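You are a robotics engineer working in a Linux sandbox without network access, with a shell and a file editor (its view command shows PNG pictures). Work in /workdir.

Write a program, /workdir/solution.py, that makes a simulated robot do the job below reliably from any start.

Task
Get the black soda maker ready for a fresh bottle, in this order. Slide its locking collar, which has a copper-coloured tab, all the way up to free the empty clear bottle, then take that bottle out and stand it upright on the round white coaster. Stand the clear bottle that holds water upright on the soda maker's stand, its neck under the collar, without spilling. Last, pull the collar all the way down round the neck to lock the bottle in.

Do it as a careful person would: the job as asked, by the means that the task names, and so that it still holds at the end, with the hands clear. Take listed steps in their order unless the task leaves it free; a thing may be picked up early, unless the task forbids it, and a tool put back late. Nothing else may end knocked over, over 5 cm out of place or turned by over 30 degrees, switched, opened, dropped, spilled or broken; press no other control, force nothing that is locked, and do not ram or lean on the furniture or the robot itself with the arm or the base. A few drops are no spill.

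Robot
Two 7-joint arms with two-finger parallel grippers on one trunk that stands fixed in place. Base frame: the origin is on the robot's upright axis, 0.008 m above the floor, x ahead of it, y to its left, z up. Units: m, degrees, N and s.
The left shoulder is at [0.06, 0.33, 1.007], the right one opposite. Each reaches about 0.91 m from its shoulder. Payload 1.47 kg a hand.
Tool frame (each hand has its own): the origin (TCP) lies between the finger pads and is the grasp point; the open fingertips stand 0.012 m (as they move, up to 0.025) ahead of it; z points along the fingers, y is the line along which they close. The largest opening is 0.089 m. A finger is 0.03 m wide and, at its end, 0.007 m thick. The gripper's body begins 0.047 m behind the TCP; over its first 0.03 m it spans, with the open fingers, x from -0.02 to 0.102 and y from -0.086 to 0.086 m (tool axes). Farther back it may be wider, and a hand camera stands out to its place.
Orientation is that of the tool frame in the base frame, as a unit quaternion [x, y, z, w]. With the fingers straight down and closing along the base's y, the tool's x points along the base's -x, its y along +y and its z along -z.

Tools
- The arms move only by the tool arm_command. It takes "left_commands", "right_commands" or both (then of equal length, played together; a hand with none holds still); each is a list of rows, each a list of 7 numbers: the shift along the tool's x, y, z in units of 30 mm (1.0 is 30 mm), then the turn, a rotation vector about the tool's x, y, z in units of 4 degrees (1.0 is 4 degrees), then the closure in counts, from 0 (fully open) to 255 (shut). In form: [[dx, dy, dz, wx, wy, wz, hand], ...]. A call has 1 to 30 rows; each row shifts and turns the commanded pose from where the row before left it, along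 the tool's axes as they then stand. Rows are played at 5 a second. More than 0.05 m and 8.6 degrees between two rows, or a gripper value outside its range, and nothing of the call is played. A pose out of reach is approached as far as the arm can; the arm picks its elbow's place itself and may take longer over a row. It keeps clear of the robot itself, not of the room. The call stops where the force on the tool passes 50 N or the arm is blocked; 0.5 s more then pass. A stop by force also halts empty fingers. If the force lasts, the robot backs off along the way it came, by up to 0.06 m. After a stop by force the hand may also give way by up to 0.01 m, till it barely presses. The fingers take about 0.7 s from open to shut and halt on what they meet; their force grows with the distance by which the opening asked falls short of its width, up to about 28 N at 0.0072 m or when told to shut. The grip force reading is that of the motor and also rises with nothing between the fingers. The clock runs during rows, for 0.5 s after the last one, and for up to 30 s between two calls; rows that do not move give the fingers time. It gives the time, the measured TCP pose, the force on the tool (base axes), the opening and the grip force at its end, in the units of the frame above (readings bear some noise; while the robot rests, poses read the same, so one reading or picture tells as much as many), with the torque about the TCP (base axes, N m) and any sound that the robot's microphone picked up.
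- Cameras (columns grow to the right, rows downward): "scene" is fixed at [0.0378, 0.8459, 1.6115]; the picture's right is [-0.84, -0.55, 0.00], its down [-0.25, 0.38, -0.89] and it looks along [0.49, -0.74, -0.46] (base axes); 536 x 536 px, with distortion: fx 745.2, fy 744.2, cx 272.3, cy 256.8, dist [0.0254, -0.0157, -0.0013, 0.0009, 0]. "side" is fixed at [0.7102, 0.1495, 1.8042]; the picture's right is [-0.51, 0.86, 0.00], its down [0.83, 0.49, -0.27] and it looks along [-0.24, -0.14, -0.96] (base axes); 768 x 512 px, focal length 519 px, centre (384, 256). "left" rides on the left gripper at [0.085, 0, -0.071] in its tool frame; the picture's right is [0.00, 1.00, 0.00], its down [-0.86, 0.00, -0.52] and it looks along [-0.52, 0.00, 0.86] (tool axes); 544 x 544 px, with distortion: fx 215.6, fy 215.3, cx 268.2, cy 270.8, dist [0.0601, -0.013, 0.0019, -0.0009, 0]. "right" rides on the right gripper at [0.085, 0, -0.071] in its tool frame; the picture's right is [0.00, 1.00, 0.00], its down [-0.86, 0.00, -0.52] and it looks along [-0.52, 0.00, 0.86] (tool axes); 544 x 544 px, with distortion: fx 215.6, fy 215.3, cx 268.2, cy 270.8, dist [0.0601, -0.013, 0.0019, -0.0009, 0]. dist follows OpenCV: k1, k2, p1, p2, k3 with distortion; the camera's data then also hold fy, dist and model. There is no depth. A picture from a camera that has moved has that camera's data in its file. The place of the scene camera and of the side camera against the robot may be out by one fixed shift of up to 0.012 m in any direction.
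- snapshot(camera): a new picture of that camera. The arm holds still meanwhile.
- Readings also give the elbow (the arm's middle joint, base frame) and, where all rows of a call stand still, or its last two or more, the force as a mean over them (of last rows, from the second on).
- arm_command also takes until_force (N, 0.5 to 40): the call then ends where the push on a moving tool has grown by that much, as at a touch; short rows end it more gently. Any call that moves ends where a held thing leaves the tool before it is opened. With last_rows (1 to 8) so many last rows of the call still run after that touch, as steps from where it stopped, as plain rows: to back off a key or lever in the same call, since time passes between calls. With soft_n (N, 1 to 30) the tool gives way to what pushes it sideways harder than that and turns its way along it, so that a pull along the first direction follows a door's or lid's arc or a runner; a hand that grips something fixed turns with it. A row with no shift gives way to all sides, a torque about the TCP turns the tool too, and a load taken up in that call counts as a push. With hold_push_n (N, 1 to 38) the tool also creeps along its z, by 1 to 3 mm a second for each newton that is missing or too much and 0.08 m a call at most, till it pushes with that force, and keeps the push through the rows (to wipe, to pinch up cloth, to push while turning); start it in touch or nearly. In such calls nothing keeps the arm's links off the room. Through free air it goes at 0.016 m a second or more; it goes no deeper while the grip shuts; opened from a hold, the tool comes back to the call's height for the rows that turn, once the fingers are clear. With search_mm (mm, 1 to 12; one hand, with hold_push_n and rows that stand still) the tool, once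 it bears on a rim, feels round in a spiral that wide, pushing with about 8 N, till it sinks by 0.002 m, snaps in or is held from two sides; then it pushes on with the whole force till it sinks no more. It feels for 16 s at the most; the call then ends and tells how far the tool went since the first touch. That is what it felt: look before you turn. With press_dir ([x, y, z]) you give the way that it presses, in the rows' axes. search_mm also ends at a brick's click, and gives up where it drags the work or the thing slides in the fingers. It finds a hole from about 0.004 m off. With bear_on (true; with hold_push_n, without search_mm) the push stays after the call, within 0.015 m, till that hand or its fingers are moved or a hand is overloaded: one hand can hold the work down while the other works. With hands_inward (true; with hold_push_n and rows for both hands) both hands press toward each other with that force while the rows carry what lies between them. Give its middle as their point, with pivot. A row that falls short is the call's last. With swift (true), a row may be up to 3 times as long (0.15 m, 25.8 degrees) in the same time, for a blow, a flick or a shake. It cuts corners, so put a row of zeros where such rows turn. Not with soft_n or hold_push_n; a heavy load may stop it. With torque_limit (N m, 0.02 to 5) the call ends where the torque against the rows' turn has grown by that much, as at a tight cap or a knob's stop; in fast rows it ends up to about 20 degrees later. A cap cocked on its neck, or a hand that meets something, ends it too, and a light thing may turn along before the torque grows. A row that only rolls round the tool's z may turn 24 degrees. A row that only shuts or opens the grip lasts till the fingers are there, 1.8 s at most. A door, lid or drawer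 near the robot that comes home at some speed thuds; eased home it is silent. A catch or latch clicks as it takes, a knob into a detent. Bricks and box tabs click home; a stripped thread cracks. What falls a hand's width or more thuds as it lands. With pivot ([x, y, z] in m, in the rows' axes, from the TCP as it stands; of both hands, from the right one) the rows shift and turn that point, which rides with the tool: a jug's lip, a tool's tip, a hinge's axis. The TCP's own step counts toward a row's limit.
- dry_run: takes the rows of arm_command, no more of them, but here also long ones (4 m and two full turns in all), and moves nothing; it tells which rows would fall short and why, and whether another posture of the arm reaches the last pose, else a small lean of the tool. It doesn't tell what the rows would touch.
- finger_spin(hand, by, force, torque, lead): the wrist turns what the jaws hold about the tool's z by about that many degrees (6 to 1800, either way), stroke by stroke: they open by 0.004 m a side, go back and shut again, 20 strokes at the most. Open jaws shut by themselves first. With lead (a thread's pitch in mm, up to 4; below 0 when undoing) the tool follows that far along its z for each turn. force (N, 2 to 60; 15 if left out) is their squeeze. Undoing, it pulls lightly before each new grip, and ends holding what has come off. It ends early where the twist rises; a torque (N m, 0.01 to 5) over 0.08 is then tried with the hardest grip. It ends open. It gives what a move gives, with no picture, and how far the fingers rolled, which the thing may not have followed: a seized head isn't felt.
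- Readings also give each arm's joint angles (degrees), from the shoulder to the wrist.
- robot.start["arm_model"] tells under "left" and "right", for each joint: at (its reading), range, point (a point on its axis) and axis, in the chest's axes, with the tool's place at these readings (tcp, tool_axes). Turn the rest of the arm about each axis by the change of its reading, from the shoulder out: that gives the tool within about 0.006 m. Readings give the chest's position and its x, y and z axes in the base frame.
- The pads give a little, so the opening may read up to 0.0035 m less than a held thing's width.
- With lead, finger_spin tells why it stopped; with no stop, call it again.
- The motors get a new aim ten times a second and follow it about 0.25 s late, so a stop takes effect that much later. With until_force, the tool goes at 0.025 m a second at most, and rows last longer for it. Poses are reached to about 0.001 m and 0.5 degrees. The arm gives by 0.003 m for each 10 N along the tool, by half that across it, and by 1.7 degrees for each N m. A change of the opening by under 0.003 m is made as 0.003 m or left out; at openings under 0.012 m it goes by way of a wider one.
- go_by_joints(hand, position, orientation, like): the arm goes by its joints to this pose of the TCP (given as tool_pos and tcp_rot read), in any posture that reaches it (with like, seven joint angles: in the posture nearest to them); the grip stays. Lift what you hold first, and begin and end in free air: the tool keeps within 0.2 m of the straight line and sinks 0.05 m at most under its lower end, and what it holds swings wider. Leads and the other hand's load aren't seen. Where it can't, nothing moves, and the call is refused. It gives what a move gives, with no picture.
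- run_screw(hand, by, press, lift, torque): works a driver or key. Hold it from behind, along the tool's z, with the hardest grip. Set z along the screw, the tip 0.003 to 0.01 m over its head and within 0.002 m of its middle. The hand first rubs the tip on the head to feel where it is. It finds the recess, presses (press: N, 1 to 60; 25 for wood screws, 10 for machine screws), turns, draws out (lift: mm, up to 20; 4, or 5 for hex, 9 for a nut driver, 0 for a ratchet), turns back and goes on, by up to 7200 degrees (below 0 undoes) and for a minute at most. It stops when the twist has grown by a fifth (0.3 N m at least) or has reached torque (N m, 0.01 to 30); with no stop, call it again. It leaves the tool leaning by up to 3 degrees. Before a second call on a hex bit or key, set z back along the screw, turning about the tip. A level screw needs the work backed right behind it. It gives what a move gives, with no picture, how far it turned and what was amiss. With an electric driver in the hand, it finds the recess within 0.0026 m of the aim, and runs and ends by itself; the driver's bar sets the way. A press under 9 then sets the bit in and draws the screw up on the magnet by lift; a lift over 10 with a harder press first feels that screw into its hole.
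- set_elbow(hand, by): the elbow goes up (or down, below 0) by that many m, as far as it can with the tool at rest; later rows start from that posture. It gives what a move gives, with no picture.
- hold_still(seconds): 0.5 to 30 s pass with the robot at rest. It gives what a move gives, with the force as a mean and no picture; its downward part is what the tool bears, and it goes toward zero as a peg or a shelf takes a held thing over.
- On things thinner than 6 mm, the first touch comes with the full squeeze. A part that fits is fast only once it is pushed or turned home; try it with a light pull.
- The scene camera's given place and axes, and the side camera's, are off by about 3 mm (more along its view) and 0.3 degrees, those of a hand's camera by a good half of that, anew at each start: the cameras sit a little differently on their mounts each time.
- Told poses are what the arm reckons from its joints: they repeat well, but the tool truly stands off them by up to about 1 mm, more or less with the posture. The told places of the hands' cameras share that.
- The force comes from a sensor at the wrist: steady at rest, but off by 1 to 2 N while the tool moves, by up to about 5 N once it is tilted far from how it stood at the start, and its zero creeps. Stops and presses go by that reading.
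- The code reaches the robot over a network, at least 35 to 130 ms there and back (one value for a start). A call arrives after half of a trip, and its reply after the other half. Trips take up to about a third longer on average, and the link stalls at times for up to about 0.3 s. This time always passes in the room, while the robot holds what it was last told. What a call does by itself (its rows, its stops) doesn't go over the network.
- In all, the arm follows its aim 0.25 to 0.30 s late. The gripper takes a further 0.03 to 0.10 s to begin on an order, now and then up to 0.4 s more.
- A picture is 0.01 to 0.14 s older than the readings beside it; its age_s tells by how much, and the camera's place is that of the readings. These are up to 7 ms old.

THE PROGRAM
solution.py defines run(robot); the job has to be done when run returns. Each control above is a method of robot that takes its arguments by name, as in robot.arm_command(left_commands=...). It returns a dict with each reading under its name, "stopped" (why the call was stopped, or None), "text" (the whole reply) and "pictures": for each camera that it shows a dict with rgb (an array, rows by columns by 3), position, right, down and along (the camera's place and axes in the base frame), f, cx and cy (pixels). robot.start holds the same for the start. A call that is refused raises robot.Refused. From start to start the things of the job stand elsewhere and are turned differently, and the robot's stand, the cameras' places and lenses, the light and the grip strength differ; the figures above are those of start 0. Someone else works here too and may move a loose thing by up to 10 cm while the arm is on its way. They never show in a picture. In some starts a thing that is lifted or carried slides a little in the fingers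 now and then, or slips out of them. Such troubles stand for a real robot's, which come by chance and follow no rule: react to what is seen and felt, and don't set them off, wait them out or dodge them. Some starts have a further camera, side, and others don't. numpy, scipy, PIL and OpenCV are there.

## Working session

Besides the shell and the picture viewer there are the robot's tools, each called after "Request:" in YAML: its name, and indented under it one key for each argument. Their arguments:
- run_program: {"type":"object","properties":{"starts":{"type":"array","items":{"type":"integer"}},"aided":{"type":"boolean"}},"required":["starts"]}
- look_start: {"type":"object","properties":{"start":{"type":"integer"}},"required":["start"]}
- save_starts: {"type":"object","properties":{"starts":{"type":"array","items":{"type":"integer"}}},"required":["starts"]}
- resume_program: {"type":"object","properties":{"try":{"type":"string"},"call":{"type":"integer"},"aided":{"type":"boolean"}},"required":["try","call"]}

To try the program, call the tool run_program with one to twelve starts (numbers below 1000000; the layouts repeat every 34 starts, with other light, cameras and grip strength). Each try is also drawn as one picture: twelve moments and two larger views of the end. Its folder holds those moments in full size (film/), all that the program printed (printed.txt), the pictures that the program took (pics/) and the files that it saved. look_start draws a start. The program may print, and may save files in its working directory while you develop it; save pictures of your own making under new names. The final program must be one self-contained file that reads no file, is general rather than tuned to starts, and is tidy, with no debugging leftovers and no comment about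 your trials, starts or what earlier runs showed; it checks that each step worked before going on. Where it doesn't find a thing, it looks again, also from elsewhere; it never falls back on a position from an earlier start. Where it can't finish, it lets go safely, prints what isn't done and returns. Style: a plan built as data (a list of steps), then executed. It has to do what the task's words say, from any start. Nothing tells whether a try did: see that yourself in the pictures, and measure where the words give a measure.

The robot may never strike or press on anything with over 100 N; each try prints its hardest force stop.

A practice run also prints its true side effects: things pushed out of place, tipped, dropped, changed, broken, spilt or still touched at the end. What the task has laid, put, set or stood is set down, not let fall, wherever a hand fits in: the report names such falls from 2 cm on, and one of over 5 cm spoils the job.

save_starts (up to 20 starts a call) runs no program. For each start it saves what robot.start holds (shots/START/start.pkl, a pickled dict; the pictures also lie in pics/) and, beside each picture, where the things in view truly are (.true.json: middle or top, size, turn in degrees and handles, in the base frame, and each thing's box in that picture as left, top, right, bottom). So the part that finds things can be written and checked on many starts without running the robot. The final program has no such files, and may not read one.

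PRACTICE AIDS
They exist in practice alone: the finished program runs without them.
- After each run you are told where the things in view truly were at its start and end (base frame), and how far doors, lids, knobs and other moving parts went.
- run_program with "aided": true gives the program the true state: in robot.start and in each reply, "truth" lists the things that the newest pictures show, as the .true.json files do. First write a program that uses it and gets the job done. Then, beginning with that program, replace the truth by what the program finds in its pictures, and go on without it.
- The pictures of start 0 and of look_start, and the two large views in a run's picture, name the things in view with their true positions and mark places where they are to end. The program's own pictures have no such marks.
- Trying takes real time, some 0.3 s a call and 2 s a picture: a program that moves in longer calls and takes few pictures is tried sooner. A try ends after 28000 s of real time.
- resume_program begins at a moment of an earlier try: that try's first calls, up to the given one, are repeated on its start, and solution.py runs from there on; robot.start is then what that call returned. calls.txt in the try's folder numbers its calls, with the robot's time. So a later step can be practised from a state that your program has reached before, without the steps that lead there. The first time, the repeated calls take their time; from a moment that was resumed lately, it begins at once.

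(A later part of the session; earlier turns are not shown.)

```bash
cd /workdir && wc -l solution.py && python3 -m py_compile solution.py && grep -nE "truth|open\(|pickle|debug|imwrite|np\.save" solution.py | head; ls runs | tail -14; ls runs/022_start1018
```

```text
1302 solution.py
020_start1033
021_start1002
022_start1002
022_start1003
022_start1006
022_start1009
022_start1012
022_start1015
022_start1018
022_start1021
022_start1024
022_start1027
022_start1030
022_start1032
calls.txt
film
film.png
pics
printed.txt
solution.py
```

View /workdir/runs/022_start1018/film.png

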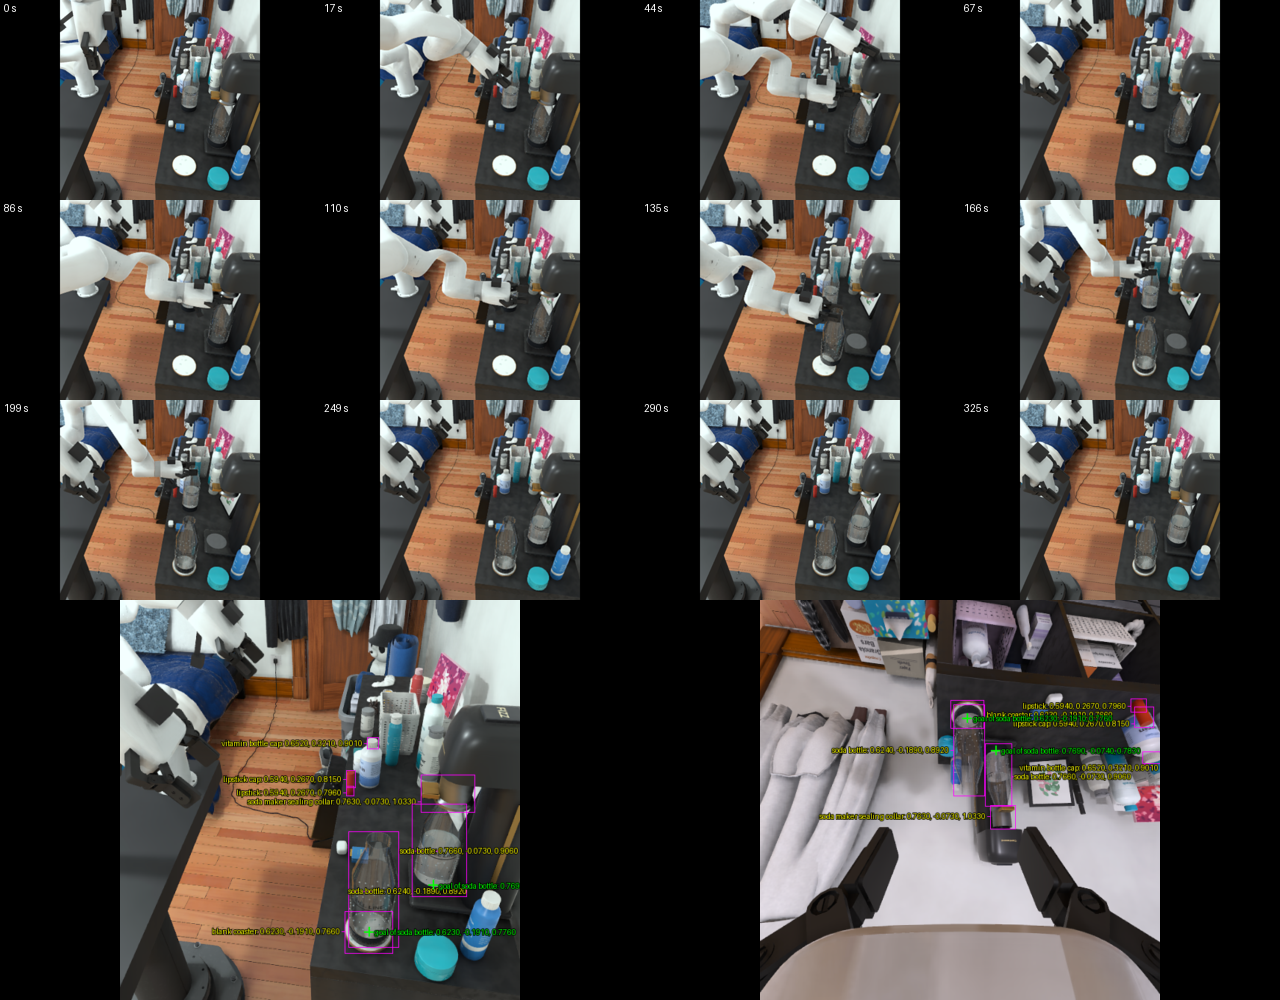

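```bash
cd /workdir && for d in runs/022_*; do cmp -s solution.py $d/solution.py && echo "$d same: $(tail -1 $d/printed.txt)"; done
```

```text
runs/022_start1002 same: Done: the water bottle is locked in, and the empty one stands on the coaster.
runs/022_start1003 same: Done: the water bottle is locked in, and the empty one stands on the coaster.
runs/022_start1006 same: Done: the water bottle is locked in, and the empty one stands on the coaster.
runs/022_start1009 same: Done: the water bottle is locked in, and the empty one stands on the coaster.
runs/022_start1012 same: Done: the water bottle is locked in, and the empty one stands on the coaster.
runs/022_start1015 same: Done: the water bottle is locked in, and the empty one stands on the coaster.
runs/022_start1018 same: Done: the water bottle is locked in, and the empty one stands on the coaster.
runs/022_start1021 same: Done: the water bottle is locked in, and the empty one stands on the coaster.
runs/022_start1024 same: Done: the water bottle is locked in, and the empty one stands on the coaster.
runs/022_start1027 same: Done: the water bottle is locked in, and the empty one stands on the coaster.
runs/022_start1030 same: Done: the water bottle is locked in, and the empty one stands on the coaster.
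runs/022_start1032 same: Done: the water bottle is locked in, and the empty one stands on the coaster.
```

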